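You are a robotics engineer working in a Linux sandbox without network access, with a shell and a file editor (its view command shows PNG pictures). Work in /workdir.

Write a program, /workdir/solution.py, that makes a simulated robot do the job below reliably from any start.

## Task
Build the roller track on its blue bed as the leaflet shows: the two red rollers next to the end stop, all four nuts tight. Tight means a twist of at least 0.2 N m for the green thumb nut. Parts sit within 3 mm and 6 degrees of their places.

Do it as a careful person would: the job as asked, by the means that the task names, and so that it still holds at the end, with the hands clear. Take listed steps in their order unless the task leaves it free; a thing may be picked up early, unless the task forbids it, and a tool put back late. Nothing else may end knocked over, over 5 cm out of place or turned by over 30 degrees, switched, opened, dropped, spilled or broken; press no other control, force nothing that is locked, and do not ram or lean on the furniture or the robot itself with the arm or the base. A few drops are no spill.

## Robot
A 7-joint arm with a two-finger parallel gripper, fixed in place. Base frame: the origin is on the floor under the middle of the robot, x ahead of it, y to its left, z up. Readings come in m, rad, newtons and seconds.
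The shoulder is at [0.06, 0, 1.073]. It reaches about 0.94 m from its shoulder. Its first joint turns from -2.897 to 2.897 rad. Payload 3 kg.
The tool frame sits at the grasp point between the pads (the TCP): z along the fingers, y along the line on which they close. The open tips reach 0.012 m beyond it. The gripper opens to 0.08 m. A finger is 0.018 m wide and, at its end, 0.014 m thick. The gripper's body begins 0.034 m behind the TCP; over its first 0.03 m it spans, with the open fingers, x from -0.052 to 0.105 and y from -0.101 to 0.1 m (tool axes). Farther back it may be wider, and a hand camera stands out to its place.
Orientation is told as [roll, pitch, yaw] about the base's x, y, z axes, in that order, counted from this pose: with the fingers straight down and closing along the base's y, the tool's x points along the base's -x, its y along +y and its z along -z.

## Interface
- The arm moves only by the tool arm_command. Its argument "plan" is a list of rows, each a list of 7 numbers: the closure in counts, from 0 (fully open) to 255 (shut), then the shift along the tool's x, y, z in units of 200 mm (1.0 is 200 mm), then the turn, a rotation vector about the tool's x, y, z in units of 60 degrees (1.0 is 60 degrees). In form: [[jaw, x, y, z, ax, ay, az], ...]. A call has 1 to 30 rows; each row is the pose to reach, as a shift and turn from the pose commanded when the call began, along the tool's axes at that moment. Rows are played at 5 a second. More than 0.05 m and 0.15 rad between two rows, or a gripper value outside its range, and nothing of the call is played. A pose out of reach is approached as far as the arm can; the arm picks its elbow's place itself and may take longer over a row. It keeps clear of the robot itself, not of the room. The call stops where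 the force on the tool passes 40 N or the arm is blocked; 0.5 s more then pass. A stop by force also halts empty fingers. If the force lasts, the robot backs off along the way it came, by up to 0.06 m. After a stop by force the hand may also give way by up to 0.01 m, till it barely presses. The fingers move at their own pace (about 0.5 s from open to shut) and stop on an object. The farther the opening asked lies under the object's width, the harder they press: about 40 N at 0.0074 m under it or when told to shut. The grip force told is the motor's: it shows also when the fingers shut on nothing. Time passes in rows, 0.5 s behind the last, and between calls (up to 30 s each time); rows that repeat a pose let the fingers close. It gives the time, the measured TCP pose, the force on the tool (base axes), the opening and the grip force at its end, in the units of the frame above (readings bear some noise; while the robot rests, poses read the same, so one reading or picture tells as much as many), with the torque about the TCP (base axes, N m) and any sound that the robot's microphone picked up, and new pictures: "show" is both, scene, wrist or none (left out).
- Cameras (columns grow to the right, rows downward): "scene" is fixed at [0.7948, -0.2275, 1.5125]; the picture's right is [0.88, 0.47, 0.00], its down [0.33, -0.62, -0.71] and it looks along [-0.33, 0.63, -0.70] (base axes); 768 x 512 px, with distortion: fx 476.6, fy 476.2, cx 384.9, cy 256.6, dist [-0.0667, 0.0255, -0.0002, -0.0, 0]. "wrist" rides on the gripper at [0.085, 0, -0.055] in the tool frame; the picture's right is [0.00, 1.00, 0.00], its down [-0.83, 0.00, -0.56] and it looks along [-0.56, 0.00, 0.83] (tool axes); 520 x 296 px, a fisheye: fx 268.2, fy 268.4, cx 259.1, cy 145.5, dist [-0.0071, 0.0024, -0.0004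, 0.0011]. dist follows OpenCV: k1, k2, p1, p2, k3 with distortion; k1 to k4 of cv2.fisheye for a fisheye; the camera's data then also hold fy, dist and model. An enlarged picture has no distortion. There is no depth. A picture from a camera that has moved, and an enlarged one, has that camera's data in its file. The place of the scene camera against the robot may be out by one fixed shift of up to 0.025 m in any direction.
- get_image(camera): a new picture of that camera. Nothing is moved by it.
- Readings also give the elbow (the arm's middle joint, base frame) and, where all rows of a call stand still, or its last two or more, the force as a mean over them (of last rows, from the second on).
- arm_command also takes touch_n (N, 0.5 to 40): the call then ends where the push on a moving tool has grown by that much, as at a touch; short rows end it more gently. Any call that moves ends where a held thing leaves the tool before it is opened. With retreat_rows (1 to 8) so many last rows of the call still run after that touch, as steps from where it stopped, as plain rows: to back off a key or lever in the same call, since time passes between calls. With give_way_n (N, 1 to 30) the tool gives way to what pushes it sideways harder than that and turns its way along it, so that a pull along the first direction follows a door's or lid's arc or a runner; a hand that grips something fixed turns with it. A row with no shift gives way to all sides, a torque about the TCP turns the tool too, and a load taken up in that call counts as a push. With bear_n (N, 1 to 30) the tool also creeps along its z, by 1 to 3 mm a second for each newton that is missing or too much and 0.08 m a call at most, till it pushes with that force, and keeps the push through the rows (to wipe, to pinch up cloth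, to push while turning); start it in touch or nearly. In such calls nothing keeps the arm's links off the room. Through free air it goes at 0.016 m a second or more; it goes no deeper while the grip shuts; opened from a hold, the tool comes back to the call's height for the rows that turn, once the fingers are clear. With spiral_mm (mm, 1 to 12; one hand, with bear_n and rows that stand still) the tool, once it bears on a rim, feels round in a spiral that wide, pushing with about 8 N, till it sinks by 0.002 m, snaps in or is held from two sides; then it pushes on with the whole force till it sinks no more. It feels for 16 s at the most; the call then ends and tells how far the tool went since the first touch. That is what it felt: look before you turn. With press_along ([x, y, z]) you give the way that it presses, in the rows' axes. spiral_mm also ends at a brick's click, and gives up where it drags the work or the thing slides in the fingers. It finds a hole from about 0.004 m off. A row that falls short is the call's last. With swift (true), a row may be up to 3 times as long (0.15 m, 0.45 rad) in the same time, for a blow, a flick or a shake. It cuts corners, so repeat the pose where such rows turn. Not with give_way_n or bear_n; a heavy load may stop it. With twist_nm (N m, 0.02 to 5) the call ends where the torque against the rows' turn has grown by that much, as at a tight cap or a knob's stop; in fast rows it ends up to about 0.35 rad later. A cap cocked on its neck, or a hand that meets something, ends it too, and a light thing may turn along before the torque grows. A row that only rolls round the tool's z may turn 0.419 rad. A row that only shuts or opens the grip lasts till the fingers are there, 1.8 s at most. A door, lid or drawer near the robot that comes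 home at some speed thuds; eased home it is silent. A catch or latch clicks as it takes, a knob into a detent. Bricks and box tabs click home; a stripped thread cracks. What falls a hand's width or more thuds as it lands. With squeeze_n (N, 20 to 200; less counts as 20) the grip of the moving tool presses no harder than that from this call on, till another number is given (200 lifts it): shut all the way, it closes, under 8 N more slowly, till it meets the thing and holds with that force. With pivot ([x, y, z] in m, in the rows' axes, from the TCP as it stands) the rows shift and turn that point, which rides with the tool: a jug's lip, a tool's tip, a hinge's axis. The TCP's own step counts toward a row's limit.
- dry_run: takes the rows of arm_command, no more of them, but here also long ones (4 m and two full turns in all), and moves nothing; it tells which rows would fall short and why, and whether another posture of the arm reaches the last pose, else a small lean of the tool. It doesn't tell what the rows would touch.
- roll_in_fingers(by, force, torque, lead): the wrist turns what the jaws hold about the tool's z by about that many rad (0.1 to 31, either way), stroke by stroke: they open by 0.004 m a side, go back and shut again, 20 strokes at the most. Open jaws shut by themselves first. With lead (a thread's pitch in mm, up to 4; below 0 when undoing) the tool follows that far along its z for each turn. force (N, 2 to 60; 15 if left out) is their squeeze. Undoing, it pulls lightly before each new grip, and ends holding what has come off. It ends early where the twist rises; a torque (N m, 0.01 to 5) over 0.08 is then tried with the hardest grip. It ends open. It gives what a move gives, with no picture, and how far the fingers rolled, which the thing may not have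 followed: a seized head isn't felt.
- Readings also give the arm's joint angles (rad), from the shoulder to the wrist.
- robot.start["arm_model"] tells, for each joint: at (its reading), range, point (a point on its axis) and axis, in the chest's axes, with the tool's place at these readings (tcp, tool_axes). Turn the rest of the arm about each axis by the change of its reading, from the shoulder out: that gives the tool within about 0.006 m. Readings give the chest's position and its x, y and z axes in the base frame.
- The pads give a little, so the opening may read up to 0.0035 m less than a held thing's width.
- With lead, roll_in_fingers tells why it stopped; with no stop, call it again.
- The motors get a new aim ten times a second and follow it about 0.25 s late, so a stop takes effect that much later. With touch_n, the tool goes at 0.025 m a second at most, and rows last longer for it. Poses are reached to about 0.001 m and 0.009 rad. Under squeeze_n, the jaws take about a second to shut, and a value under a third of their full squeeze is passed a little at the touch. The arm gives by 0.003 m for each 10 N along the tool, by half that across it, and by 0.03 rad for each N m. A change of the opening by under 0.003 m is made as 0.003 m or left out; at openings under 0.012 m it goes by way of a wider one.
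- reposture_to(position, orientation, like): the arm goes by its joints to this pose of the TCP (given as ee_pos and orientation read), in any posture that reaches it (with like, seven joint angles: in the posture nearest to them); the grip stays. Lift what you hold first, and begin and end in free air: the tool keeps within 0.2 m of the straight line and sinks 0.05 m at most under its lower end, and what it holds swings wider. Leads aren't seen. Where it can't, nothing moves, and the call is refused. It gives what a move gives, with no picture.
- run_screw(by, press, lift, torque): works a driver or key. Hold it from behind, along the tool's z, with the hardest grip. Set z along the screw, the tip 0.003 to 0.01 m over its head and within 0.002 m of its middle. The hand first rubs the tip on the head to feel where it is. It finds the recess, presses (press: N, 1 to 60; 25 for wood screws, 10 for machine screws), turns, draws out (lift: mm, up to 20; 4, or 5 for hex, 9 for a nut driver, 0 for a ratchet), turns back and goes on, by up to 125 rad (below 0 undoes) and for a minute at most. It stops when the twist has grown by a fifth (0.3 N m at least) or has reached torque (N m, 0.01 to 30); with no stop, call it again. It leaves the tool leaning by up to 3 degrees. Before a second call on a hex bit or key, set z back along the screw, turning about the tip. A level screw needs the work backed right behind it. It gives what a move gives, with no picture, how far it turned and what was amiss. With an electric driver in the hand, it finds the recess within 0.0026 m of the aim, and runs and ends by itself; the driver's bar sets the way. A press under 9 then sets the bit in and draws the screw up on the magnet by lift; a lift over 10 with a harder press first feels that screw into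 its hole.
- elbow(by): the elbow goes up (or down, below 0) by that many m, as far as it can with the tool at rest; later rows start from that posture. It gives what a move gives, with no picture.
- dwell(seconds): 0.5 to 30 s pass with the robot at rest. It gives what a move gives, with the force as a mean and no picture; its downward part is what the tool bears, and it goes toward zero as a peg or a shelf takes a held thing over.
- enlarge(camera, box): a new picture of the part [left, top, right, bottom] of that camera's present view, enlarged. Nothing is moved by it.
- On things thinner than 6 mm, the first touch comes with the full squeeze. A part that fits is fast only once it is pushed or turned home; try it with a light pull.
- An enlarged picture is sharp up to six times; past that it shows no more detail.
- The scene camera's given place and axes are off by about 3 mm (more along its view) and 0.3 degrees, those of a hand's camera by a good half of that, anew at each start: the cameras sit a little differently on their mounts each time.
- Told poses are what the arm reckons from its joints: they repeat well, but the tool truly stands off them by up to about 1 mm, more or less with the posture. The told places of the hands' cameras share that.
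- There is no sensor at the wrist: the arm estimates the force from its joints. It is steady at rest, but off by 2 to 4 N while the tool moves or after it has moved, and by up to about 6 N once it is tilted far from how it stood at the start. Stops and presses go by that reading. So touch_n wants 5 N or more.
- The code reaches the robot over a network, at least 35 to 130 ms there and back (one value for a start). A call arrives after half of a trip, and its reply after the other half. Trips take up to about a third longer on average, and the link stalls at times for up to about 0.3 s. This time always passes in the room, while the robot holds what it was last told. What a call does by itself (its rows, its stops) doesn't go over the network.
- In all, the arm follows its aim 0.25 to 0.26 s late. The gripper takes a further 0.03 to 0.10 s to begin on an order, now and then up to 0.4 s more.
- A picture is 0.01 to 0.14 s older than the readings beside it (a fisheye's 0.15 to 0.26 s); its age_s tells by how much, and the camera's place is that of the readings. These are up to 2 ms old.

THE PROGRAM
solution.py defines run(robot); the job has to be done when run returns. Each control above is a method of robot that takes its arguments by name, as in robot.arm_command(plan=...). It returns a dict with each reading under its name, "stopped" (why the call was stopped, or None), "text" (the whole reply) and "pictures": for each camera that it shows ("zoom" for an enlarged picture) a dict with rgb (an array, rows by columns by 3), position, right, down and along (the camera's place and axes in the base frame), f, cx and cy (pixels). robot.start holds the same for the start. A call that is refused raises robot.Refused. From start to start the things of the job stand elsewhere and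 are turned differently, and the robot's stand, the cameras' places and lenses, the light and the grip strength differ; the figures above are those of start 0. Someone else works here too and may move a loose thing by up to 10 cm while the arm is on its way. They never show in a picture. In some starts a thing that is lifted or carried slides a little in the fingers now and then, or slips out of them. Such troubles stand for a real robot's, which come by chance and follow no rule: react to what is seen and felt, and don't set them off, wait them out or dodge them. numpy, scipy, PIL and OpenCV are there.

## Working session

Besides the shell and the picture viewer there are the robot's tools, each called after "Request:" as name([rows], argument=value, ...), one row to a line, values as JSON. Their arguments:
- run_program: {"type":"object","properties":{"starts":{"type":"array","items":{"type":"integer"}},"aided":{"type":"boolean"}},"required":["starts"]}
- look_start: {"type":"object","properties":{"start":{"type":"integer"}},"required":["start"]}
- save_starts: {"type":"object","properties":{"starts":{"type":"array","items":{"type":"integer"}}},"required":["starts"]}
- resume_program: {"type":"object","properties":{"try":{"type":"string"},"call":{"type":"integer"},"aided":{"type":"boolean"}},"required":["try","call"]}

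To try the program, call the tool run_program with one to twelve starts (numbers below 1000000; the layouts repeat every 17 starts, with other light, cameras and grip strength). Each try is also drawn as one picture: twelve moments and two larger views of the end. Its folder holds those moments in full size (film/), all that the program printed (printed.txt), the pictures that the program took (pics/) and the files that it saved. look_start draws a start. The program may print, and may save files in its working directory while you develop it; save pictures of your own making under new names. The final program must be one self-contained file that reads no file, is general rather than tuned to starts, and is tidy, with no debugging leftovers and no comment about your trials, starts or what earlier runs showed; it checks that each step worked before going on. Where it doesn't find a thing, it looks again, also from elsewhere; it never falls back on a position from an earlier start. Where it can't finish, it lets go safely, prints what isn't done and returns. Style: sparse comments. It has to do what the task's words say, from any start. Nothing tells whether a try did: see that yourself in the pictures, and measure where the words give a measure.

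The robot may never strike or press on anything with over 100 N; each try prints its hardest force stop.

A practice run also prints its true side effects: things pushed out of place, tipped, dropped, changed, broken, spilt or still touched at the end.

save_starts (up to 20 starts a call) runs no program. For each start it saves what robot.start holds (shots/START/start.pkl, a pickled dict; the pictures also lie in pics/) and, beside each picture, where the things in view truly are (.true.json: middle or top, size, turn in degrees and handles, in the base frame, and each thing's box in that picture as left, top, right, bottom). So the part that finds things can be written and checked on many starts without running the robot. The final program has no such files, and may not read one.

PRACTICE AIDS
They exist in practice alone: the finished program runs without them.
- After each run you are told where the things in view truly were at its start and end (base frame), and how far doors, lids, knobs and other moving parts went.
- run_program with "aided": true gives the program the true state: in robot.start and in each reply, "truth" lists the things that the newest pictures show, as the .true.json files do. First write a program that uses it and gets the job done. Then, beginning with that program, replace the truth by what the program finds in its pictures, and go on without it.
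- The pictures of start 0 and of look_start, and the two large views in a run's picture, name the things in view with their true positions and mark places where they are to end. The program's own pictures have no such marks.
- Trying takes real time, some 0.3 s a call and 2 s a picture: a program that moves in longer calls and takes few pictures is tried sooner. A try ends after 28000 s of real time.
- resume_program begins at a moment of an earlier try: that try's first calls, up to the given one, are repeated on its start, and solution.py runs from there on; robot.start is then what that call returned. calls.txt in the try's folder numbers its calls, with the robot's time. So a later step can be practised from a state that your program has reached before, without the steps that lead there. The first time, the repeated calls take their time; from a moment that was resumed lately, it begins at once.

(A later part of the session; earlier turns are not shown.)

```bash
cd /workdir && cat src/85_job.py
```

```text
# ---------------------------------------------------------------- the job

NUT_FELT, NUT_TIGHT, NUT_LIMIT = 0.28, 0.26, 0.45
NUT_RUN = 9.5 * MM
MOST_SETBACKS, MOST_SHUFFLES = 25, 8


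def guides(seat):
    """The places on the bed (mm) that take this seat's part, and how far above the seat it meets them."""
    x, y, z = seat.pos / MM
    bottom = z - seat.kind.half[2] / MM
    if seat.kind in ROLLERS:
        return [(x, side * 68, WALL_TOP) for side in (-1, 1)], 14 * MM
    if seat.kind is STOP:
        return [(*pin, WALL_TOP) for pin in PINS], (WALL_TOP - bottom) * MM
    return [(end, y, STUD_TOP) for end in ((-142, 142) if seat.kind in BARS else (x,))], (STUD_TOP - bottom) * MM


def sits_at(part, target, above=2.5 * MM):
    """Whether both ends of the part are at the target, or by no more than this above it."""
    ends = np.array([(side * target.kind.extent[0], 0, 0) for side in (-1, 1)])
    misses = target.local(part.world(ends)) - ends
    rolled = part.kind in BARS and abs(part.axes[2, 1]) > 0.1
    return not rolled and max(map(flat, misses)) < 3 * MM and -3 * MM < misses[:, 2].min() and misses[:, 2].max() < above


class Builder(Worker):
    def __init__(self, robot):
        super().__init__(robot)
        self.calibrated, self.sighted, self.tried = False, False, None

    def find_work(self):
        """Finds the bed, first where the scene camera suggests, then calibrates the hand camera."""
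        bench = self.bench
        scene = View(self.arm.ask("get_image", camera="scene")["pictures"]["scene"])
        overview = Chart([scene], SHOULDER * [1, 1, 0] + bench.height * Z, 0.9, 4 * MM)
        bearings = [azimuth(bed.pos) for bed, _ in overview.candidates(BED, 0.0, np.eye(3), 1)]
        for bearing in bearings + [azimuth(self.arm.pos) + change for change in (0.0, 0.9, -0.9)]:
            chart = self.chart(self.survey_views(bearing), bearing)
            if bench.find_bed(chart):
                break
        else:
            raise Trouble("the bed was not found")
        if abs(wrap(azimuth(bench.bed.pos) - bearing)) > 0.2:
            bearing = azimuth(bench.bed.pos)
            chart = self.chart(self.survey_views(bearing), bearing)
        bench.take_stock(chart, (NUT, SPACER))
        rings = sorted(filter(bench.lies_plainly, bench.loose),
                       key=lambda ring: abs(flat(ring.pos - SHOULDER) - 0.55) + 0.3 * (ring.kind is NUT))
        if not any(self.calibrate(ring) for ring in rings):
            raise Trouble("the hand camera could not be calibrated")
        for view in chart.views:
            view.remount(self.eye.mount)
        self.calibrated, bench.loose = True, []
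        self.take_stock(self.chart(chart.views, bearing))

    def take_stock(self, chart):
        if not self.bench.find_bed(chart):
            raise Trouble("the bed was not found")
        self.sighted = False
        self.bench.take_stock(chart)

    def survey(self):
        bearing = azimuth(self.bench.bed.pos)
        self.take_stock(self.chart(self.survey_views(bearing), bearing))

    def locate_bed(self, views, hiding):
        bench = self.bench
        level = Part(BED, np.array([*bench.bed.pos[:2], bench.height]), bench.bed.level)
        bed, support = fit(level, views, freedoms((3, 3, 1), (0.1, 0.1, 0.8)), bench.solid_things(bench.bed) + [hiding])
        if support < 0.5:
            raise Trouble("the bed is not where it was seen")
        bench.bed, self.sighted = bed, True

    def take(self, part, target, fallen_too=False):
        """Lifts the part if it can be held so as to reach the target; returns whether it was."""
        hold = part.upright and self.bench.hold_for(part, target, self.yaw)
        self.examine(part, hold[1] if hold else facing_axes(part))
        if (part.upright or fallen_too) and (hold := self.bench.hold_for(part, target, self.yaw)):
            self.grip(part, *hold)
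        return self.held is not None

    def put_at(self, place):
        _, spin = best_placing(self.held, place, self.bench.room(place.pos), self.yaw)
        if spin is not None:
            self.set_down(*tool_pose(self.held, place, spin))
        return spin is not None

    def relocate(self, part, places):
        """Carries the part to the first of the places for which it can be held; returns whether it did."""
        for place in places:
            if self.bench.hold_for(part, place, self.yaw):
                if self.take(part, place, fallen_too=True) and not self.put_at(place):
                    raise Trouble(f"there is no room to set the {part.kind.name} down")
                return part not in self.bench.loose
        return False

    def move_aside(self, part):
        return self.relocate(part, filter(self.bench.stays_free, self.bench.places_aside(part)))

    def tip_over(self, part):
        """Lays a bar that lies on edge flat on the bed; returns whether it did."""
        arm, bench = self.arm, self.bench
        there = bench.room(bench.bed.pos, part)

        def tipping(held):
            return tipping_pose(held, bench.bed, there, rollers=bool(bench.built))

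        hold = best_hold(part, bench.room(part.pos, part), self.yaw,
                         lambda pos, axes: 0.0 if tipping(squared(part.seen_from(pos, axes))) else math.inf)
        if not hold:
            return False
        self.grip(part, *hold)
        self.inspect_grip()
        if not (pose := tipping(self.held)):
            raise Trouble(f"there is no room to turn the {part.kind.name} over")
        pos, axes, opening = pose
        self.go(pos, axes)
        arm.feel(pos - 1.5 * MM * Z, axes)
        if arm.pos[2] > pos[2] + 4 * MM:
            raise Trouble(f"the {part.kind.name} did not reach the bed")
        tilted = self.held.placed(arm.pos, arm.axes)
        self.let_go(opening - jaw_width(self.held))
        arm.feel(arm.aim[0] - 0.025 * arm.axes[:, 2], force=10.0)
        bench.loose.append(lying(part.kind, tilted.level, tilted.pos, underside(tilted)))
        return True

    def turn_up(self, part):
        """Gives a fallen part a quarter turn toward upright; returns whether it did."""
        if part.kind in BARS:
            return self.tip_over(part)
        places = itertools.islice(self.bench.places_aside(part), 3)
        return self.relocate(part, (pose for place in places for pose in righted(place)))

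    def make_room(self, part, target):
        """Moves a thing that is in the way, or else the part itself; returns whether it did."""
        bench = self.bench
        others = sorted((other for other in bench.loose if other is not part and part.upright),
                        key=lambda other: min(flat(other.pos - part.pos), flat(other.pos - target.pos)))
        if any(bench.hold_for(part, target, self.yaw, other) and self.move_aside(other) for other in others[:4]):
            return True
        if not best_hold(part, bench.room(part.pos, part), self.yaw):
            return self.drag(part)
        return self.relocate(part, (place for place in bench.places_aside(part)
                                    if not part.upright or bench.hold_for(place, target, self.yaw, part)))

    def prepare(self):
        """While the bed is bare, deals with parts that could not be taken later on."""
        bench = self.bench
        for part in [part for part in bench.loose if part.kind in BARS and not bench.stand_of(part)]:
            self.examine(part, facing_axes(part))
            if not part.upright:
                self.tip_over(part)
        for part in list(bench.loose):
            if part.kind not in ROLLERS and not bench.stays_free(part):
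                self.move_aside(part)

    def fetch(self, seat):
        """Lifts a part for the seat, after righting it or moving what is in the way."""
        [target] = self.bench.on_bed([seat])
        for _ in range(MOST_SHUFFLES):
            parts = self.bench.supply(seat.kind)
            for part in parts:
                if self.take(part, target):
                    return
                if not part.upright and self.turn_up(part):
                    break
            else:
                if not any(self.make_room(part, target) for part in parts):
                    break
        raise Trouble(f"no {seat.kind.name} can be taken" if parts else f"no {seat.kind.name} was found")

    def insert(self, seat):
        arm, bench, (places, entry) = self.arm, self.bench, guides(seat)
        self.tried = seat
        for retry in range(3):
            [target] = bench.on_bed([seat])
            _, spin = best_placing(self.held, target, bench.room(target.pos), self.yaw)
            if spin is None:
                raise Trouble(f"there is no room to fit the {seat.kind.name}")
            if retry:
                spots = [(bench.bed.at(*place), 0.026) for place in places]
                views = self.observe(spots, tool_pose(self.held, target, spin)[1], wide=True)
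                self.locate_bed(views, self.held.placed(arm.pos, arm.axes))
            if self.lower(*bench.on_bed([seat]), spin, entry, NUT_RUN if seat.kind is NUT else 1.6 * MM):
                break
            self.rise()
        else:
            raise Trouble(f"the {seat.kind.name} did not go into its place")
        if seat.kind is KEEPER:
            # Pushed outward against the studs, it gets past the rollers' end caps.
            arm.feel(arm.aim[0] + 1.5 * MM * np.sign(seat.pos[1]) * bench.bed.axes[:, 1], force=8.0)
            arm.feel(arm.aim[0] - min(2.5 * MM, self.shortfall(target)) * Z)
        self.let_go()

    def tighten(self, seat):
        """Runs the nut down in strokes, until it also resists a slow twist."""
        arm, [target] = self.arm, self.bench.on_bed([seat])
        stroke, pos, axes = best_stroke(target, self.bench.room(target.pos))
        if stroke < 0.5:
            raise Trouble("there is no room to turn the nut")
        self.rise()
        arm.set_opening(NUT_OPENING)
        self.go(pos, axes)
        if arm.feel(pos, axes):
            raise Trouble("the fingers did not get round the nut")
        turned, resisted = 0.0, False
        while turned < 70:
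            arm.trim(pos, axes)
            if not fits_jaws(jaw_width(target), arm.set_opening(0.0, squeeze_n=32.0)):
                arm.set_opening(NUT_OPENING)
                raise Trouble("the nut is not on its stud")
            start, proving = self.yaw, resisted
            if proving:
                resisted = arm.screw(0.5, 0.03, twist_nm=NUT_LIMIT)
            else:
                resisted = arm.screw(stroke, feed=MM / math.tau, twist_nm=NUT_FELT)
            loaded = arm.torque[2]
            arm.set_opening(NUT_OPENING)
            held_back = abs(loaded - arm.torque[2]) > NUT_TIGHT
            if proving and (resisted or held_back):
                return
            resisted = resisted or held_back
            turned += max(start - self.yaw, 0.5)
            arm.screw(self.yaw - start)
            arm.move(pos, axes)
        raise Trouble("the nut does not get tight")

    def sight(self, seat):
        """Looks at the seat from two sides, which also fixes the bed's place."""
        [target] = self.bench.on_bed([seat])
        views = self.observe(spots_on(target), tool_axes(split_axes(self.arm.axes)[1]), wide=True)
        views += self.observe_across(spots_on(target))
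        self.locate_bed(views, target)
        return views

    def is_filled(self, seat, above=2.5 * MM):
        """A part that is there but not in place is noted as loose."""
        bench, kind, views = self.bench, seat.kind, self.sight(seat)
        [target], lengthy = bench.on_bed([seat]), kind not in RINGS

        def seen(lift, shift, tilt):
            free = freedoms((shift, shift, 4), (8 * (kind in BARS), tilt * lengthy, 0.5 * shift * lengthy), target.axes)
            return fit(Part(kind, target.pos + lift * Z, target.axes), views, free, bench.solid_things())

        part, support = seen(0.0, 1, 1.5)
        if support < 0.6:
            part, support = best_of(seen(lift, 2.5, 3) for lift in np.arange(5 * MM, guides(seat)[1] + 6 * MM, 10 * MM))
        if support < 0.6 or not self.has_its_colour(part, views):
            return False
        if part.pos[2] > target.pos[2] and not sits_at(part, target, above):
            bench.note_astray(part)
        return sits_at(part, target, above)

    def fill(self, seat):
        if not (seat is self.tried and self.is_filled(seat, NUT_RUN if seat.kind is NUT else 2.5 * MM)):
            if not self.sighted:
                self.sight(seat)
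            self.fetch(seat)
            self.insert(seat)
        if seat.kind is NUT:
            self.tighten(seat)
        if not self.is_filled(seat):
            raise Trouble(f"the {seat.kind.name} does not sit in its place")
        self.bench.note_built(seat)

    def unload(self):
        """Sets down what is still in the hand, if possible where it was kept."""
        arm, bench = self.arm, self.bench
        if self.held and arm.opening < 2 * MM:
            bench.dropped, self.held = self.held.placed(arm.pos, arm.axes), None
        if not self.held:
            return
        home = [self.source] if bench.lies_plainly(self.source) else []
        for place in itertools.chain(home, bench.places_aside(self.source), [self.source]):
            try:
                if self.put_at(place):
                    return
            except Trouble:
                if not self.held or arm.opening < 2 * MM:
                    raise
        raise Trouble(f"the {self.held.kind.name} cannot be set down")

    def build(self):
        bench, setbacks, unsure = self.bench, 0, False
        while len(bench.built) < len(SEATS) and setbacks <= MOST_SETBACKS:
            try:
                self.unload()
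                if not self.calibrated:
                    self.find_work()
                elif unsure:
                    self.survey()
                unsure = False
                if not self.tried:
                    self.prepare()
                self.fill(bench.open_seats()[0])
            except Trouble as trouble:
                print(f"Setback: {trouble}.")
                setbacks, unsure = setbacks + 1, True

    def withdraw(self):
        """Leaves the hand empty and clear of the work."""
        with contextlib.suppress(Trouble):
            self.unload()
        with contextlib.suppress(Trouble):
            if self.held:
                self.arm.feel(np.array([*self.arm.pos[:2], self.bench.height]))
                self.let_go()
            self.rise()


def run(robot):
    builder = Builder(robot)
    builder.build()
    builder.withdraw()
    missing = collections.Counter(seat.kind.name for seat in SEATS if seat not in builder.bench.built)
    if missing:
        print("Not done:", ", ".join(f"{count} x {name}" for name, count in missing.items()))
    else:
        print("The track is built.")
```

```bash
cd /workdir && cat src/80_hand.py
```

```text
# ---------------------------------------------------------------- moving, looking, taking and setting down

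CARRY_HEIGHT, CARRY_STEP = 0.1, 0.01
SURVEY = [(0.37, 42), (0.37, 12), (0.37, -18), (0.37, -48), (0.65, -55), (0.65, -30), (0.65, -5), (0.65, 20), (0.65, 45)]
SURVEY_SHIFTS = [(0, 0.0), (0, -0.02), (-12, 0.04), (12, -0.05), (-5, 0.08)]
DETOURS = [(0.0, 0.0), (0.0, 0.06), (0.06, 0.06), (0.06, 0.14), (0.15, 0.14)]
STANCES = [(yaw, back, 0, 0, 0) for yaw in (-1.6, 0.0, 1.6, 3.1) for back in (0.1, 0.2)] + [
    (1.6, 0.13, 0.35, 0, 0), (1.6, 0.13, -0.35, 0, 0), (0, 0.13, 0, 0.35, 0), (0, 0.13, 0, -0.35, 0),
    (0, 0.12, 0, 0, 0.08), (0, 0.12, 0, 0, -0.08)]


def spots_on(part):
    """Where to look closely at a part: points with the radius round them."""
    frame = part.frame()[0]
    length, width, height = np.abs(frame.T @ part.axes) @ part.kind.extent
    if part.kind in RINGS:
        return [(part.pos, width + 0.018)]
    return [(part.pos + frame @ (side * (length - 0.015), 0, max(height - 0.014, 0)), width + 0.024) for side in (-1, 1)]


def fits_jaws(width, opening):
    return -4 * MM < opening - width < 1.5 * MM


def swings(stops, step=ROW_STEP):
    return [pose for start, end in zip(stops, stops[1:]) for pose in swing(start, end, step)]


class Worker:
    def __init__(self, robot):
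        self.arm = Arm(robot)
        self.eye = Eye(self.arm)
        self.bench = Bench()
        self.held, self.source = None, None
        self.surveys = 0

    @property
    def yaw(self):
        return wrist_yaw(*self.arm.aim)

    def lacking_height(self, pos, axes):
        lows = [lowest_tip(pos, axes, self.arm.opening), lowest_palm(pos, axes)]
        if self.held:
            lows.append(underside(self.held.placed(pos, axes)))
        return max(0.0, self.bench.height + CARRY_HEIGHT - min(lows))

    def tall_room(self):
        return Room([self.bench.leaflet] if self.bench.leaflet else [], self.bench.height)

    def rise(self):
        lack = self.lacking_height(*self.arm.aim)
        if lack > 2 * MM and self.arm.feel(self.arm.aim[0] + lack * Z, force=15.0):
            raise Trouble("the hand was stopped on its way up")

    def untwist(self):
        """The elbow creeps round as the arm works; it is brought back before the shoulder reaches its end."""
        arm = self.arm
        if abs(arm.joints[0]) > 2.75 or (abs(arm.joints[2]) > 1.4 and not self.held):
            clear = SHOULDER * [1, 1, 0] + 0.53 * heading(azimuth(arm.pos)) + (self.bench.height + 0.3) * Z
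            arm.play(straight(arm.aim, (clear, arm.aim[1])) + [(clear, arm.aim[1])] * 3)
            if arm.pos[2] > self.bench.height + 0.2:
                arm.centre_elbow()

    def over_rollers(self, pos):
        """Whether a small part that is held here could fall between the rollers."""
        return bool(self.held and self.held.kind in RINGS) and (np.abs(self.bench.bed.local(pos)[:2]) < (0.134, 0.085)).all()

    def routes(self, start, end):
        """The stops of the ways to the end, the best first. Small parts are carried round the bed."""
        if not any(self.over_rollers(pos) for pos, _ in swing(start, end, 0.01)):
            return [[start, end]]
        height = min(start[0][2], end[0][2])
        corners = [np.array([*self.bench.bed.at(x, y, 0)[:2], height]) for x in (-175, 175) for y in (-110, 110)]
        vias = [(corner, turn((azimuth(corner) - azimuth(end[0])) * Z) @ end[1]) for corner in corners]
        ways = [[start, *stops, end] for count in range(3) for stops in itertools.permutations(vias, count)]
        return sorted(ways, key=lambda stops: sum(1 + 20 * self.over_rollers(pos) for pos, _ in swings(stops, 0.015)))

    def go(self, pos, axes):
        """To the pose, or to the height over it at which nothing on the bench is in the way."""
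        self.rise()
        self.untwist()
        start, end = self.arm.aim, (pos + self.lacking_height(pos, axes) * Z, axes)
        room, load, step = self.tall_room(), (self.arm.opening, self.held), CARRY_STEP if self.held else ROW_STEP
        least = min(15 * MM, *(room.gap(*pose, *load) - 2 * MM for pose in (start, end)))
        for stops, (up, inward) in itertools.product(self.routes(start, end), DETOURS):
            up += max(self.lacking_height(*pose) for pose in swings(stops))
            stops = [(at + up * Z - inward * heading(azimuth(at)), turned) for at, turned in stops]
            poses = straight(start, stops[0], step) + swings(stops, step) + straight(stops[-1], end, step)
            if all(spare_reach(*pose) > min(0.0, spare_reach(*start)) - MM and room.gap(*pose, *load) > least for pose in poses):
                return self.arm.free(poses)
        raise Trouble("there is no clear way for the hand")

    def vantage(self, spots, axes, others, slanted):
        """A pose, if possible with these axes, from which the camera sees all the spots."""
        centres = np.array([point for point, _ in spots])
        points = np.vstack([point + min(radius * 0.6, 0.02) * np.array([X, -X, Y, -Y]) for point, radius in spots])
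        room, middle = self.tall_room(), centres.mean(axis=0)
        inward = np.cross(heading(azimuth(middle)), Z)
        for hiding, spin, lean, back, side, ahead in itertools.product(
                (others, ()), both_ways(0.8, 1.6, 2.4), (0.0, 0.35), (0.1, 0.14, 0.18, 0.23), both_ways(0.04, 0.08, 0.13),
                (0.04, 0.0, 0.08, -0.04) if slanted else (-0.04, 0.0, 0.04, 0.08)):
            turned = turn(lean * inward) @ turn(spin * Z) @ axes
            pos = middle + turned @ (ahead, side, -back)
            pos = pos + self.lacking_height(pos, turned) * Z
            view = self.eye.forecast(pos, turned)
            load = [self.held.placed(pos, turned)] if self.held else []
            if (reachable(pos, turned, 3 * MM) and not self.over_rollers(pos) and view.frames(points, 8).all()
                    and not hidden(view, points, load, 2 * MM).any()
                    and not hidden(view, centres + 12 * MM * unit(view.eye - centres), hiding, -MM).any()
                    and room.gap(pos, turned, self.arm.opening, self.held) > 15 * MM):
                return pos, turned
        raise Trouble("there is no place to look from")

    def observe(self, spots, axes, others=(), wide=False, slanted=False):
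        if not self.held and self.arm.opening < 0.07:
            self.rise()
            self.arm.set_opening(0.08)
        self.go(*self.vantage(spots, axes, others, slanted))
        return [self.eye.picture(spot) for spot in spots + [None] * wide]

    def observe_across(self, spots, others=()):
        """Views from a quarter turn farther round."""
        quarter = math.copysign(math.pi / 2, sum(YAW_RANGE) / 2 - self.yaw)
        return self.observe(spots, tool_axes(split_axes(self.arm.axes)[1] + quarter), others, wide=True, slanted=True)

    def survey_views(self, bearing):
        """Pictures of the bench round this bearing, each time from other places."""
        self.rise()
        self.arm.set_opening(0.08)
        views, (swerve, outward) = [], SURVEY_SHIFTS[self.surveys % len(SURVEY_SHIFTS)]
        self.surveys += 1
        for radius, angle in SURVEY:
            toward = bearing + math.radians(angle + swerve)
            pos = SHOULDER * [1, 1, 0] + (radius + outward) * heading(toward) + (self.bench.height + 0.3) * Z
            if self.tall_room().gap(pos, tool_axes(toward), 0.08) > 0.01:
                self.go(pos, tool_axes(toward))
                views.append(self.eye.picture())
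        return views

    def chart(self, views, bearing):
        return Chart(views, SHOULDER * [1, 1, 0] + 0.5 * heading(bearing) + self.bench.height * Z, 0.62)

    def calibrate(self, ring):
        """Sights one ring from many sides, which gives the camera's mount and the bench's height."""
        sightings, top = [], ring.at(0, 0, ring.kind.half[2] / MM)
        for yaw, back, roll, pitch, side in STANCES:
            axes = tool_axes(azimuth(top) + yaw, roll, pitch)
            pos = top + axes @ (0.0, side, -back)
            if reachable(pos, axes) and self.tall_room().gap(pos, axes, 0.08) > 0.02:
                self.go(pos, axes)
                view = self.eye.picture((ring.pos, 0.028))
                seen, support = fit(ring, [view], freedoms((7, 7, 0)), self.bench.solid_things(ring))
                if support > 0.65:
                    sightings.append((view, view.project(seen.pos + top - ring.pos)))
        if len(sightings) < 9:
            return False
        mount, point, misses = self.eye.calibrate(sightings, top)
        if np.median(misses) > 0.35 * MM:
            return False
        self.eye.mount, self.bench.height = mount, point[2] - 2 * ring.kind.half[2]
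        return True

    def closer_look(self, part, axes):
        """The part as close pictures show it, from two sides if it lies oddly, or None if it is not there."""
        bench, kind, spots = self.bench, part.kind, spots_on(part)
        room, others = bench.room(part.pos, part), bench.solid_things(part)
        views = self.observe(spots, axes, others, wide=kind in BARS, slanted=kind is NUT)
        found, support = identify(part, views, room, others, thorough=False)
        if support < kind.sure - 0.05 or not (bench.lies_plainly(part) and bench.lies_plainly(found)):
            with contextlib.suppress(Trouble):
                views += self.observe_across(spots, others)
            found, support = identify(part, views, room, others, thorough=True)
        if kind is NUT and found.round and boss_is_up(found, views[0], bench.chart.wood) == found.upright:
            found, _ = fit(found.moved(np.r_[0, 0, 0, math.pi * found.axes[:, 0]]), views, leeway(found), others)
        return found if support >= 0.5 and self.has_its_colour(found, views) else None

    def has_its_colour(self, part, views):
        """Bare metal mirrors its surroundings, so it always passes."""
        points, colour = part.world(part.kind.cloud), part.kind.colour
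        return colour == "grey" or any(colour_share(view, self.bench.chart.wood, colour, points[framed]) > 0.3
                                       for view in views if (framed := view.frames(points)).sum() > 20)

    def examine(self, part, axes):
        """Corrects what is known of a loose part."""
        bench, found = self.bench, None
        try:
            found = self.closer_look(part, axes)
        finally:
            if not found:
                bench.loose.remove(part)
                bench.doubts.append(part)
        if not found:
            raise Trouble(f"the {part.kind.name} is not where it was seen")
        part.pos, part.axes = found.pos, found.axes
        bench.note_stand(part)

    def grip(self, part, pos, axes):
        """Takes the part with the tool at this pose and lifts it."""
        arm, kind, width = self.arm, part.kind, jaw_width(part, axes[:, 1])
        arm.set_opening(width + kind.slack)
        self.go(pos + self.lacking_height(pos, axes) / axes[2, 2] * axes[:, 2], axes)
        above = pos - (kind.depth + min(part.frame()[1][2], 14 * MM) + 6 * MM) * axes[:, 2]
        if not arm.feel(above):
            arm.trim(above, axes)
            arm.feel(pos)
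        if (np.linalg.norm(arm.pos - pos) > 2.5 * MM or np.linalg.norm(rotvec(axes @ arm.axes.T)) > 0.05
                or not fits_jaws(width, arm.set_opening(0.0, squeeze_n=200.0))):
            self.bench.failed_tips += list(finger_tips(pos, axes, width + kind.slack))
            arm.set_opening(width + kind.slack)
            raise Trouble(f"the fingers could not take the {kind.name}")
        self.held, self.source = squared(part.seen_from(arm.pos, arm.axes)), part
        self.bench.loose.remove(part)
        self.rise()

    def drag(self, part):
        """Slides a part that is hemmed in to where the fingers get round it; returns whether there was a way."""
        arm, way = self.arm, self.bench.way_out(part)
        if way:
            pos, axes, shift = way
            arm.set_opening(0.0)
            self.go(pos, axes)
            arm.feel(pos - 3 * MM * Z)
            arm.play(straight(arm.aim, (arm.aim[0] + shift, axes), 0.004), bear_n=6.0)
            arm.aim, part.pos = (arm.pos, arm.axes), part.pos + shift * (0.5 if part.kind in ROLLERS else 1)
            self.rise()
        return way is not None

    def inspect_grip(self):
        """Sees how the held part sits in the fingers, as it may have slid down."""
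        arm, kind = self.arm, self.held.kind
        if not fits_jaws(jaw_width(self.held), arm.opening):
            raise Trouble(f"the {kind.name} is not held squarely")
        part, across = squared(self.held).placed(arm.pos, arm.axes), arm.axes[:, 1]
        ahead = unit(np.cross(across, Z))
        free = freedoms((0 if kind in BARS else 0.5, 0.7, 4), (0, 1.5, 0.25), np.c_[ahead, across, np.cross(ahead, across)])
        part, support = fit(part, [self.eye.picture((part.pos, 0.025) if kind in RINGS else None)], free)
        if support < 0.45:
            raise Trouble(f"the {kind.name} has shifted in the fingers")
        self.held = part.seen_from(arm.pos, arm.axes)

    def shortfall(self, target):
        return self.held.placed(self.arm.pos, self.arm.axes).pos[2] - target.pos[2]

    def lower(self, target, spin, entry, allowed):
        """Brings the held part down on the target from entry above it; returns whether it is within allowed of it."""
        arm = self.arm
        pos, axes = tool_pose(self.held, target, spin)
        self.go(pos, axes)
        self.inspect_grip()
        pos, axes = tool_pose(self.held, target, spin)
        rise = release_rise(self.held, target, pos, axes)
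        above, end = pos + (entry + 9 * MM) * Z, pos + (rise or -2.5 * MM) * Z
        if arm.feel(above, axes):
            return False
        arm.trim(above, axes)
        for searching in (True, True, False):
            arm.feel(np.array([*arm.aim[0][:2], end[2]]))
            if self.shortfall(target) > rise + allowed:
                self.inspect_grip()
            if self.shortfall(target) <= rise + allowed:
                return True
            if not (searching and entry):
                return False
            arm.press_and_search()

    def let_go(self, spare=6 * MM):
        opening, self.held = jaw_width(self.held) + (4 * MM if self.held.kind in ROLLERS else spare), None
        self.arm.set_opening(opening)

    def set_down(self, pos, axes):
        """Lowers the held part until it touches, at about this pose of the tool, and lets go."""
        self.go(pos, axes)
        if not self.arm.feel(pos + 0.015 * Z, axes):
            self.arm.trim(pos + 0.015 * Z, axes)
            self.arm.feel(pos - 3 * MM * Z)
        if self.arm.pos[2] > pos[2] + 0.012:
            raise Trouble(f"the {self.held.kind.name} could not be set down")
        part = self.held.placed(self.arm.pos, self.arm.axes)
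        self.bench.loose.append(part)
        self.let_go()
        self.rise()
        return part
```

```bash
cd /workdir && cat src/75_bench.py src/70_grasps.py
```

```text
# ---------------------------------------------------------------- what is where

def first_step(kind):
    return next(index for index, seat in enumerate(SEATS) if seat.kind is kind)


def postures(kind):
    """The ways in which a thing can lie, as turns from the usual one."""
    hinges = [] if kind in ROLLERS else [X] if kind in BARS else [Y] if kind in RINGS else [X, Y]
    return [np.eye(3), *(turn(math.pi / 2 * hinge) for hinge in hinges + [2 * X] * (kind is NUT))]


def posture_of(part):
    return max(postures(part.kind), key=lambda posture: abs(posture[2] @ part.axes[2] + 0.01))


def floors(kind):
    """How far above the bench things of this kind are kept, the usual height first."""
    return [RACK_AXIS - kind.half[2], 0.0] if kind in ROLLERS else [STICK_HEIGHT, 0.0] if kind in BARS else [0.0]


def lying(kind, axes, point, floor):
    return Part(kind, np.array([*point[:2], floor + np.abs(axes[2]) @ kind.half]), axes)


def leeway(part):
    """By how much a first guess of a part that lies level may be off."""
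    if part.kind in ROLLERS:
        return freedoms((6, 5, 0.6), (0, 0, 2), part.level)
    if part.kind in BARS:
        return freedoms((8, 6, 2), (0, 1.2, 1.5), part.level)
    return freedoms((7, 7, 0.6), (0, 0, 0 if part.round else 14 if part.kind in RINGS else 6), part.level)


def wide_leeway(part):
    length = part.frame()[1][0]
    pitch, yaw = (min(math.degrees(math.atan2(swing, length)), 30) for swing in (0.035, 0.02))
    return freedoms((12, 12, 16), (0 if part.kind in ROLLERS else 25, pitch, 0 if part.round else yaw), part.level)


def identify(part, views, room, others, thorough):
    """The way of lying that the views bear out best, with its support. The usual one is preferred."""
    kind = part.kind
    spins = np.arange({SPACER: 4, NUT: 8}.get(kind, 1)) * math.pi / 4
    turns = [turn(spin * Z) @ part.level @ posture for rank, posture in enumerate(postures(kind))
             for spin in (spins if rank == 1 else [0.0])]
    level = [lying(kind, axes, part.pos, room.height + floor) for axes in turns for floor in floors(kind)]
    fits = [fit(guess, views, leeway(guess), others) for guess in level[:None if thorough or kind in BARS else len(floors(kind))]]
    if thorough and best_of(fits)[1] < kind.sure:
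        for guess in (part, *(room.rested(lying(kind, axes, part.pos, room.height)) for axes in turns[::1 + (kind in RINGS)])):
            fits.append(wide_fit(guess, views, wide_leeway(guess), others))
    return best_of((found, support - 0.05 * bool(rank)) for rank, (found, support) in enumerate(fits)
                   if not rank or underside(found) > room.height - 3 * MM)


class Bench:
    """The bed with what is built on it, the fixtures and the loose parts."""

    def __init__(self):
        self.height = NOMINAL_BENCH
        self.bed, self.leaflet, self.chart = None, None, None
        self.stands, self.loose, self.built = [], [], []
        self.doubts, self.failed_tips, self.dropped = [], [], None

    def on_bed(self, seats):
        return [seat.placed(self.bed.pos, self.bed.axes) for seat in seats]

    def things(self, *without):
        things = [self.bed, self.leaflet, *self.stands, *self.loose, *self.on_bed(self.built)]
        return [thing for thing in things if thing and thing not in without]

    def solid_things(self, *without):
        return self.things(*self.stands, *without)

    def room(self, near, *without):
        return Room(self.things(*without), self.height, near)

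    def open_seats(self):
        """The leaflet's remaining steps. The far bar goes first, as the near one would be in the hand's way."""
        def order(seat):
            return first_step(seat.kind), -flat(self.bed.world(seat.pos) - SHOULDER) * (seat.kind in BARS)
        return sorted((seat for seat in SEATS if seat not in self.built), key=order)

    def find_bed(self, chart):
        guesses = [self.bed] if self.bed else []
        for guess, _ in chart.candidates(BED, 0.0, np.eye(3), 2):
            guesses += [guess, Part(BED, guess.at(16, 0, 0), guess.axes @ turn(math.pi * Z))]
        bed, support = best_of(fit(guess, chart.views, freedoms((12, 8, 2), (0, 0, 3), guess.axes),
                                   [seat.placed(guess.pos, guess.axes) for seat in self.built]) for guess in guesses)
        if support > 0.55:
            self.bed = bed
        return support > 0.55

    def find_leaflet(self, chart):
        offsets = chart.places - self.bed.pos
        behind = (np.linalg.norm(offsets, axis=2) < 0.4) & (offsets @ heading(azimuth(self.bed.pos)) > 0.05)
        guesses = chart.candidates(LEAFLET, 0.0, turn(math.radians(60) * X), 3, behind)
        self.leaflet, _ = best_of(fit(guess, chart.views, freedoms((50, 12, 0), (0, 0, 3), guess.level), [self.bed])
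                                  for guess, score in guesses if score > 0.5)

    def in_sight(self, places):
        """Which places on the bench do not lie behind the leaflet."""
        local = self.leaflet.local(places) if self.leaflet else np.zeros_like(places)
        return (np.abs(local[..., 0]) > LEAFLET.half[0]) | (local[..., 1] < 0.01)

    def lacking(self, kind):
        return sum(seat.kind is kind for seat in self.open_seats()) - sum(part.kind is kind for part in self.loose)

    def prospects(self, chart, kind, thorough):
        """The places where the chart suggests a thing of this kind, with their scores, the likeliest first."""
        ways = itertools.product(postures(kind), (0.0, 0.02, 0.04)) if thorough else [(np.eye(3), floors(kind)[0])]
        found = []
        if self.dropped and self.dropped.kind is kind:
            fallen = lying(kind, self.dropped.level, self.dropped.pos, self.height)
            found.append((self.room(fallen.pos).rested(fallen), 0.45))
        for posture, floor in ways:
            level = floor + np.abs(posture[2]) @ kind.half
            found += chart.candidates(kind, level, posture, self.lacking(kind) + 5, self.in_sight(chart.places), thorough)
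        return sorted(((guess, score - self.unlikeliness(guess)) for guess, score in found), key=lambda entry: -entry[1])

    def unlikeliness(self, guess):
        doubts = sum(other.kind is guess.kind and flat(other.pos - guess.pos) < 0.015 for other in self.doubts)
        return 0.2 * doubts + (min(flat(guess.pos - self.dropped.pos), 0.3) if self.dropped else 0.0)

    def find_loose(self, chart, kind, thorough):
        """Adds the likeliest things of this kind, up to as many as are still to be fitted."""
        found, tried = [], []
        for guess, score in self.prospects(chart, kind, thorough):
            if len(tried) < self.lacking(kind) + 3 + 2 * thorough and all(flat(guess.pos - pos) > 0.012 for pos in tried):
                part, support = identify(guess, chart.nearest_views(guess.pos), self.room(guess.pos), self.solid_things(), thorough)
                tried.append(guess.pos)
                found.append((score + self.unlikeliness(guess) - self.unlikeliness(part) + support, part))
        for merit, part in sorted(found, key=lambda entry: -entry[0]):
            alike = [other for other in self.things() if other.kind is kind]
            if merit > 0.9 - 0.3 * thorough and self.lacking(kind) and all(np.linalg.norm(other.pos - part.pos) > 0.012 for other in alike):
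                self.loose.append(part)
                chart.explain([part])

    def still_there(self, chart, part):
        free = freedoms((2, 2, 0.5), axes=part.level)
        return fit(part, chart.nearest_views(part.pos), free, self.solid_things(part))[1] > part.kind.sure - 0.15

    def take_stock(self, chart, kinds=(RED, RAIL, NUT, STOP, KEEPER, STEEL, SPACER)):
        """Keeps the loose parts that have not moved, and finds the others."""
        passes = (True,) if self.loose or self.built else (False, True)
        self.chart, self.loose = chart, [part for part in self.loose if self.still_there(chart, part)]
        if not self.leaflet:
            chart.explain([self.bed])
            self.find_leaflet(chart)
        chart.explain(self.solid_things())
        chart.on_bench |= (np.abs(self.bed.local(chart.places)[..., :2]) < (0.22, 0.11)).all(axis=2)
        for thorough in passes:
            for kind in filter(self.lacking, kinds):
                self.find_loose(chart, kind, thorough)
            for part in self.loose:
                self.note_stand(part)

    def lies_plainly(self, part):
        """Whether the part lies as such parts are kept."""
        lift = part.pos[2] - part.kind.half[2] - self.height
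        return part.axes[2, 2] > 0.9995 and any(abs(lift - floor) < 3 * MM for floor in floors(part.kind))

    def stand_of(self, part):
        """The piece of the rack, or of the sticks, that a part at this height must be lying on."""
        lift = underside(part) - self.height
        if part.kind in ROLLERS and abs(lift + part.kind.half[2] - RACK_AXIS) < 3 * MM:
            return Part(CRADLE, part.pos, part.level)
        if part.kind in BARS and abs(lift - STICK_HEIGHT) < 3 * MM:
            return Part(STICKS, part.pos - part.frame()[1][2] * Z, part.level)
        return None

    def note_stand(self, part):
        if stand := self.stand_of(part):
            self.stands = [other for other in self.stands if flat(other.pos - stand.pos) > 0.02] + [stand]

    def note_astray(self, part):
        others = [other for other in self.loose if other.kind is not part.kind or flat(other.pos - part.pos) > 0.03]
        self.loose = others + [part]

    def note_built(self, seat):
        [part] = self.on_bed([seat])
        self.loose = [other for other in self.loose if other.kind is not part.kind or flat(other.pos - part.pos) > 0.012]
        self.built.append(seat)
        self.failed_tips, self.dropped = [], None

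    def supply(self, kind):
        """The loose parts of a kind: first those that lie on other things or beside their stand, then the nearest."""
        def order(part):
            return bool(self.stand_of(part)), underside(part) < self.height + 4 * MM, flat(part.pos - SHOULDER)
        return sorted((part for part in self.loose if part.kind is kind), key=order)

    def hold_for(self, part, target, near_yaw, *without):
        """The best way to take the part so that it can then be set at the target."""
        there = self.room(target.pos, part, *without)

        def later_cost(pos, axes):
            tips = finger_tips(pos, axes, jaw_width(part, axes[:, 1]) + part.kind.slack)
            repeats = sum(flat(tip - failed) < 12 * MM and tip[2] < failed[2] + 2.5 * MM
                          for tip in tips for failed in self.failed_tips)
            return 2 * repeats + best_placing(squared(part.seen_from(pos, axes)), target, there, wrist_yaw(pos, axes))[0]

        return best_hold(part, self.room(part.pos, part, *without), near_yaw, later_cost)

    def stays_free(self, part):
        """Whether the part can be taken from where it lies once the track has grown up to its step."""
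        track = [self.bed, *self.on_bed(SEATS[:first_step(part.kind)])]
        fixed = track + self.stands + ([self.leaflet] if self.leaflet else [])
        clear = part_gap(Room(track, self.height).points, part) > 0
        return clear and best_hold(part, Room(fixed, self.height, part.pos), 1.0) is not None

    def places_aside(self, part):
        """Where the part could lie for a while: in the rack, or on bare bench away from other things."""
        kind, chart, posture = part.kind, self.chart, posture_of(part)
        if kind in ROLLERS:
            cradles = [stand for stand in self.stands if stand.kind is CRADLE
                       and all(flat(other.pos - stand.pos) > 0.04 for other in self.loose)]
            yield from (Part(kind, cradle.pos, cradle.axes) for cradle in sorted(cradles, key=lambda c: flat(c.pos - SHOULDER)))
        clearance = chart.clearance(Room(self.things(part), self.height).points)
        spots = chart.places[::5, ::5].reshape(-1, 3)
        spots = spots[np.abs(np.linalg.norm((spots - SHOULDER)[:, :2], axis=1) - 0.55) < 0.19]
        length, width, _ = np.abs(posture) @ kind.extent
        yaws = np.arange(0, math.pi, 0.1)
        if kind not in ROLLERS + BARS:
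            yaws, width = [part.yaw], length
        along = np.linspace(-1, 1, 15)[:, None, None] * (length - width)
        spare = np.array([sample(clearance, chart.cells(spots + along * heading(yaw))).min(axis=0) for yaw in yaws]) - width
        merit = np.where(spare > 12 * MM, np.minimum(spare, 0.06) - 0.05 * np.linalg.norm(spots - part.pos, axis=1), -math.inf)
        for _ in range(8):
            turned, spot = np.unravel_index(merit.argmax(), merit.shape)
            if np.isfinite(merit[turned, spot]):
                yield lying(kind, turn(yaws[turned] * Z) @ posture, spots[spot], self.height)
            merit[:, np.linalg.norm(spots - spots[spot], axis=1) < 0.05] = -math.inf

    def way_out(self, part):
        """A pose of the shut fingers on the part, and the shift by which they can drag it to where it can be taken."""
        room, top = self.room(part.pos, part), 2 * part.pos[2] - underside(part)
        walls = room.points[room.points[:, 2] > underside(part) + 2 * MM]
        least = min(0.0, part_gap(walls, part)) - 0.5 * MM
        for distance, spin in itertools.product((0.02, 0.045), (2, 6) if part.kind in ROLLERS else (2, 6, 0, 4, 1, 3, 5, 7)):
            way = heading(part.yaw + spin * math.pi / 4)
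            pos = np.array([*part.pos[:2], top + 12 * MM]) - 5 * MM * way * (part.kind in ROLLERS)
            shifts = np.linspace(0, 1, 5)[:, None] * distance * way
            moved = [Part(part.kind, part.pos + shift, part.axes) for shift in shifts]
            turns = [axes for axes in (tool_axes(angle_of(way) + quarter * math.pi / 2) for quarter in (0, 2, 1, 3))
                     if all(reachable(pos + shift, axes) and room.gap(pos + shift, axes, 0.0) > 0 for shift in shifts)]
            if turns and all(part_gap(walls, step) > least for step in moved) and best_hold(moved[-1], room, 1.0):
                return pos, turns[0], min(distance, 0.025) * way
        return None


# ---------------------------------------------------------------- choosing how to hold things

LEAST_GAP = 1.0 * MM
MOST_LEAN = math.radians(48)
NUT_OPENING = 36 * MM


def facing_axes(part):
    """The upright tool along the part, with the wrist well inside its range."""
    middle = azimuth(part.pos) + sum(YAW_RANGE) / 2
    return tool_axes(middle + wrap(part.yaw - middle, math.pi))


def jaw_width(part, across=Y):
    return 2 * part.kind.half[np.abs(across @ part.axes).argmax()]


def holds(part, floor):
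    """Poses of the tool that grip the part above the floor, each with its cost."""
    kind, (frame, half) = part.kind, part.frame()
    rolls = both_ways(8, 15, 20, 24, 27, 30, 38, 45) if kind in ROLLERS else [0.0]
    slides = both_ways(*{STEEL: (10, 20, 35), RED: (10, 20, 35), RAIL: (25, 50), KEEPER: (23, 46), STOP: (20, 40)}.get(kind, (4,)))
    yaws = np.arange(24) * math.pi / 12 if part.round else np.arange(4) * math.pi / 2
    curved = kind in ROLLERS or (kind in RINGS and not part.round)
    most_back = kind.depth + (1 * MM if curved else min(half[2], 10 * MM) - 2.5 * MM)
    for yaw, roll, pitch in itertools.product(yaws, rolls, both_ways(10, 20, 30, 45)):
        axes = frame @ tool_axes(yaw, math.radians(roll), math.radians(pitch))
        width, along = jaw_width(part, axes[:, 1]), frame @ heading(yaw)
        if lean_of(axes) > MOST_LEAN or width > 0.065:
            continue
        for slide, back in itertools.product(slides, (0, 3, 6, 9)):
            if abs(slide) * MM < jaw_width(part, along) / 2 - 2 * MM and not (slide and part.round):
                middle = part.pos + slide * MM * along + max(0.0, half[2] - 10 * MM) * (kind is STOP) * frame[:, 2]
                pos = middle + (kind.depth - (12 + back) * MM) * axes[:, 2]
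                sunk = max(0.0, floor + 1.5 * MM - lowest_tip(pos, axes, width + kind.slack)) / -axes[2, 2]
                cost = (roll / 25) ** 2 + (pitch / 18) ** 2 + abs(pitch) / 10 * (kind in BARS) + sunk / (10 * MM)
                cost += abs(slide) / (8 if kind is KEEPER else 20) + back / (2 if kind is KEEPER else 0.75)
                if back * MM + sunk <= most_back + 9 * MM * abs(math.sin(math.radians(pitch))) * (not curved):
                    yield cost, pos - sunk * axes[:, 2], axes


def finger_tips(pos, axes, opening):
    return pos + np.array([(0, side * (opening / 2 + 7 * MM), 12 * MM) for side in (-1, 1)]) @ axes.T


def squared(held):
    """The held part, in the tool's frame, as the pads line it up."""
    across = held.axes[:, np.abs(held.axes[1]).argmax()]
    hinge = np.cross(across * np.sign(across[1]), Y)
    return Part(held.kind, held.pos * [1, 0, 1], turn(unit(hinge) * math.asin(np.linalg.norm(hinge))) @ held.axes)


def tool_pose(held, target, spin=0.0):
    """Where the tool must be for the held part to lie at the target, spun about the upright."""
    axes = turn(spin * Z) @ target.axes @ held.axes.T
    return target.pos - axes @ held.pos, axes


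def release_rise(held, target, pos, axes):
    """A keeper is let go above its seat, as the finger tips would meet the rollers."""
    return max(0.0, target.pos[2] - lowest_tip(pos, axes, jaw_width(held))) if held.kind is KEEPER else 0.0


def best_placing(held, target, room, near_yaw):
    """The cost and the spin about the upright at which the held part is best set at the target."""
    best = math.inf, None
    any_way = held.kind in RINGS or (held.kind is STOP and underside(target) < room.height + 4 * MM)
    options = [(spin, *tool_pose(held, target, spin)) for spin in np.arange(0, 24, 1 if any_way else 12) * math.pi / 12]
    for cost, spin, pos, axes in sorted((0.1 * abs(wrist_yaw(pos, axes) - near_yaw), spin, pos, axes) for spin, pos, axes in options):
        pos = pos + release_rise(held, target, pos, axes) * Z
        if (cost < best[0] and lean_of(axes) <= MOST_LEAN and lowest_tip(pos, axes, jaw_width(held)) > room.height
                and reachable(pos, axes, 4 * MM) and reachable(pos + 0.07 * Z, axes, 2 * MM)):
            gap = room.gap(pos, axes, jaw_width(held) + 2 * MM)
            cost += tightness(gap) + 0.5 * tightness(spare_reach(pos, axes) / 2)
            if gap > 0 and cost < best[0]:
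                best = cost, spin
    return best


def best_hold(part, room, near_yaw, use=lambda pos, axes: 0.0):
    """The pose in which the part is best taken, or None; use adds what a hold costs later on."""
    best, own = (math.inf, None), part.world(part.kind.cloud)
    options = [(cost + 0.1 * abs(wrist_yaw(pos, axes) - near_yaw), pos, axes)
               for cost, pos, axes in holds(part, room.floor_under(part)) if reachable(pos, axes, 5 * MM)]
    for cost, pos, axes in sorted(options, key=lambda option: option[0]):
        if cost >= best[0]:
            break
        gap = math.inf
        for offset in (0 * Z, -0.02 * axes[:, 2], -0.05 * axes[:, 2], 0.015 * Z, 0.04 * Z):
            if gap > LEAST_GAP and cost + tightness(gap) < best[0]:
                gap = min(gap, room.gap(pos + offset, axes, jaw_width(part, axes[:, 1]) + part.kind.slack))
        cost += tightness(gap) + 0.5 * tightness(spare_reach(pos, axes) / 2)
        if gap > LEAST_GAP and cost < best[0] and hand_gap(own, pos, axes, 0.2) > 3 * MM:
            best = min(best, (cost + use(pos, axes), (pos, axes)), key=lambda option: option[0])
    return best[1]


def best_stroke(target, room):
    """Where a nut on its stud is turned from, and how far; the tool leans where it must."""
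    best, yaws = (0.0, None, None), np.linspace(YAW_RANGE[0] + 0.1, YAW_RANGE[1] - 0.1, 51)
    for pitch in np.radians(both_ways(12, 22, 32)):
        pos = target.pos + (underside(target) + 3 * MM - lowest_tip(target.pos, tool_axes(0, 0, pitch), 0)) * Z
        turns = [tool_axes(azimuth(pos) + yaw, 0, pitch) for yaw in yaws]
        clear = [reachable(pos, axes, 5 * MM) and room.gap(pos, axes, NUT_OPENING) > 2.5 * MM for axes in turns]
        for free, run in itertools.groupby(range(len(yaws)), key=clear.__getitem__):
            run = list(run)
            if free and yaws[run[-1]] - yaws[run[0]] > best[0] + 0.25:
                best = yaws[run[-1]] - yaws[run[0]], pos, turns[run[-1]]
        if best[0] > 1.4:
            break
    return best


def tipping_pose(held, bed, room, rollers):
    """Where a bar that is held on edge rests aslant on the bed's walls or on the rollers, to fall flat when let go."""
    best = 0.0, None
    yaws, top = ((0.0, math.pi), ROLLER_TOP + 1) if rollers else ((-math.pi / 2, math.pi / 2), WALL_TOP)
    for across, yaw, roll in itertools.product(both_ways(12, 24, 36), yaws, (-0.84, 0.84)):
        axes = bed.axes @ tool_axes(yaw, roll)
        part = held.placed(np.zeros(3), axes)
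        pos = bed.at(0, across, top) - part.pos + (part.pos[2] - underside(part)) * Z
        if reachable(pos, axes) and reachable(pos + 0.1 * Z, axes):
            opening = jaw_width(held) + (8 if rollers else 14) * MM
            gap = min(room.gap(pos, axes, opening), room.gap(pos + 0.01 * Z, axes, opening, held))
            best = max(best, (gap, (pos, axes, opening)), key=lambda option: option[0])
    return best[1]


def righted(place):
    """The fallen part at this place after a quarter turn toward upright, or so nearly one that it settles so."""
    frame, half = place.frame()
    for share, sign in itertools.product((0.0, 0.25, 0.5), (1, -1)):
        part = place.moved(np.r_[0, 0, 0, sign * (math.pi / 2 - share * math.atan2(half[2], half[0])) * frame[:, 1]])
        if part.kind is not NUT or part.axes[2, 2] > place.axes[2, 2]:
            yield Part(part.kind, part.pos + (underside(place) - underside(part)) * Z, part.axes)
```

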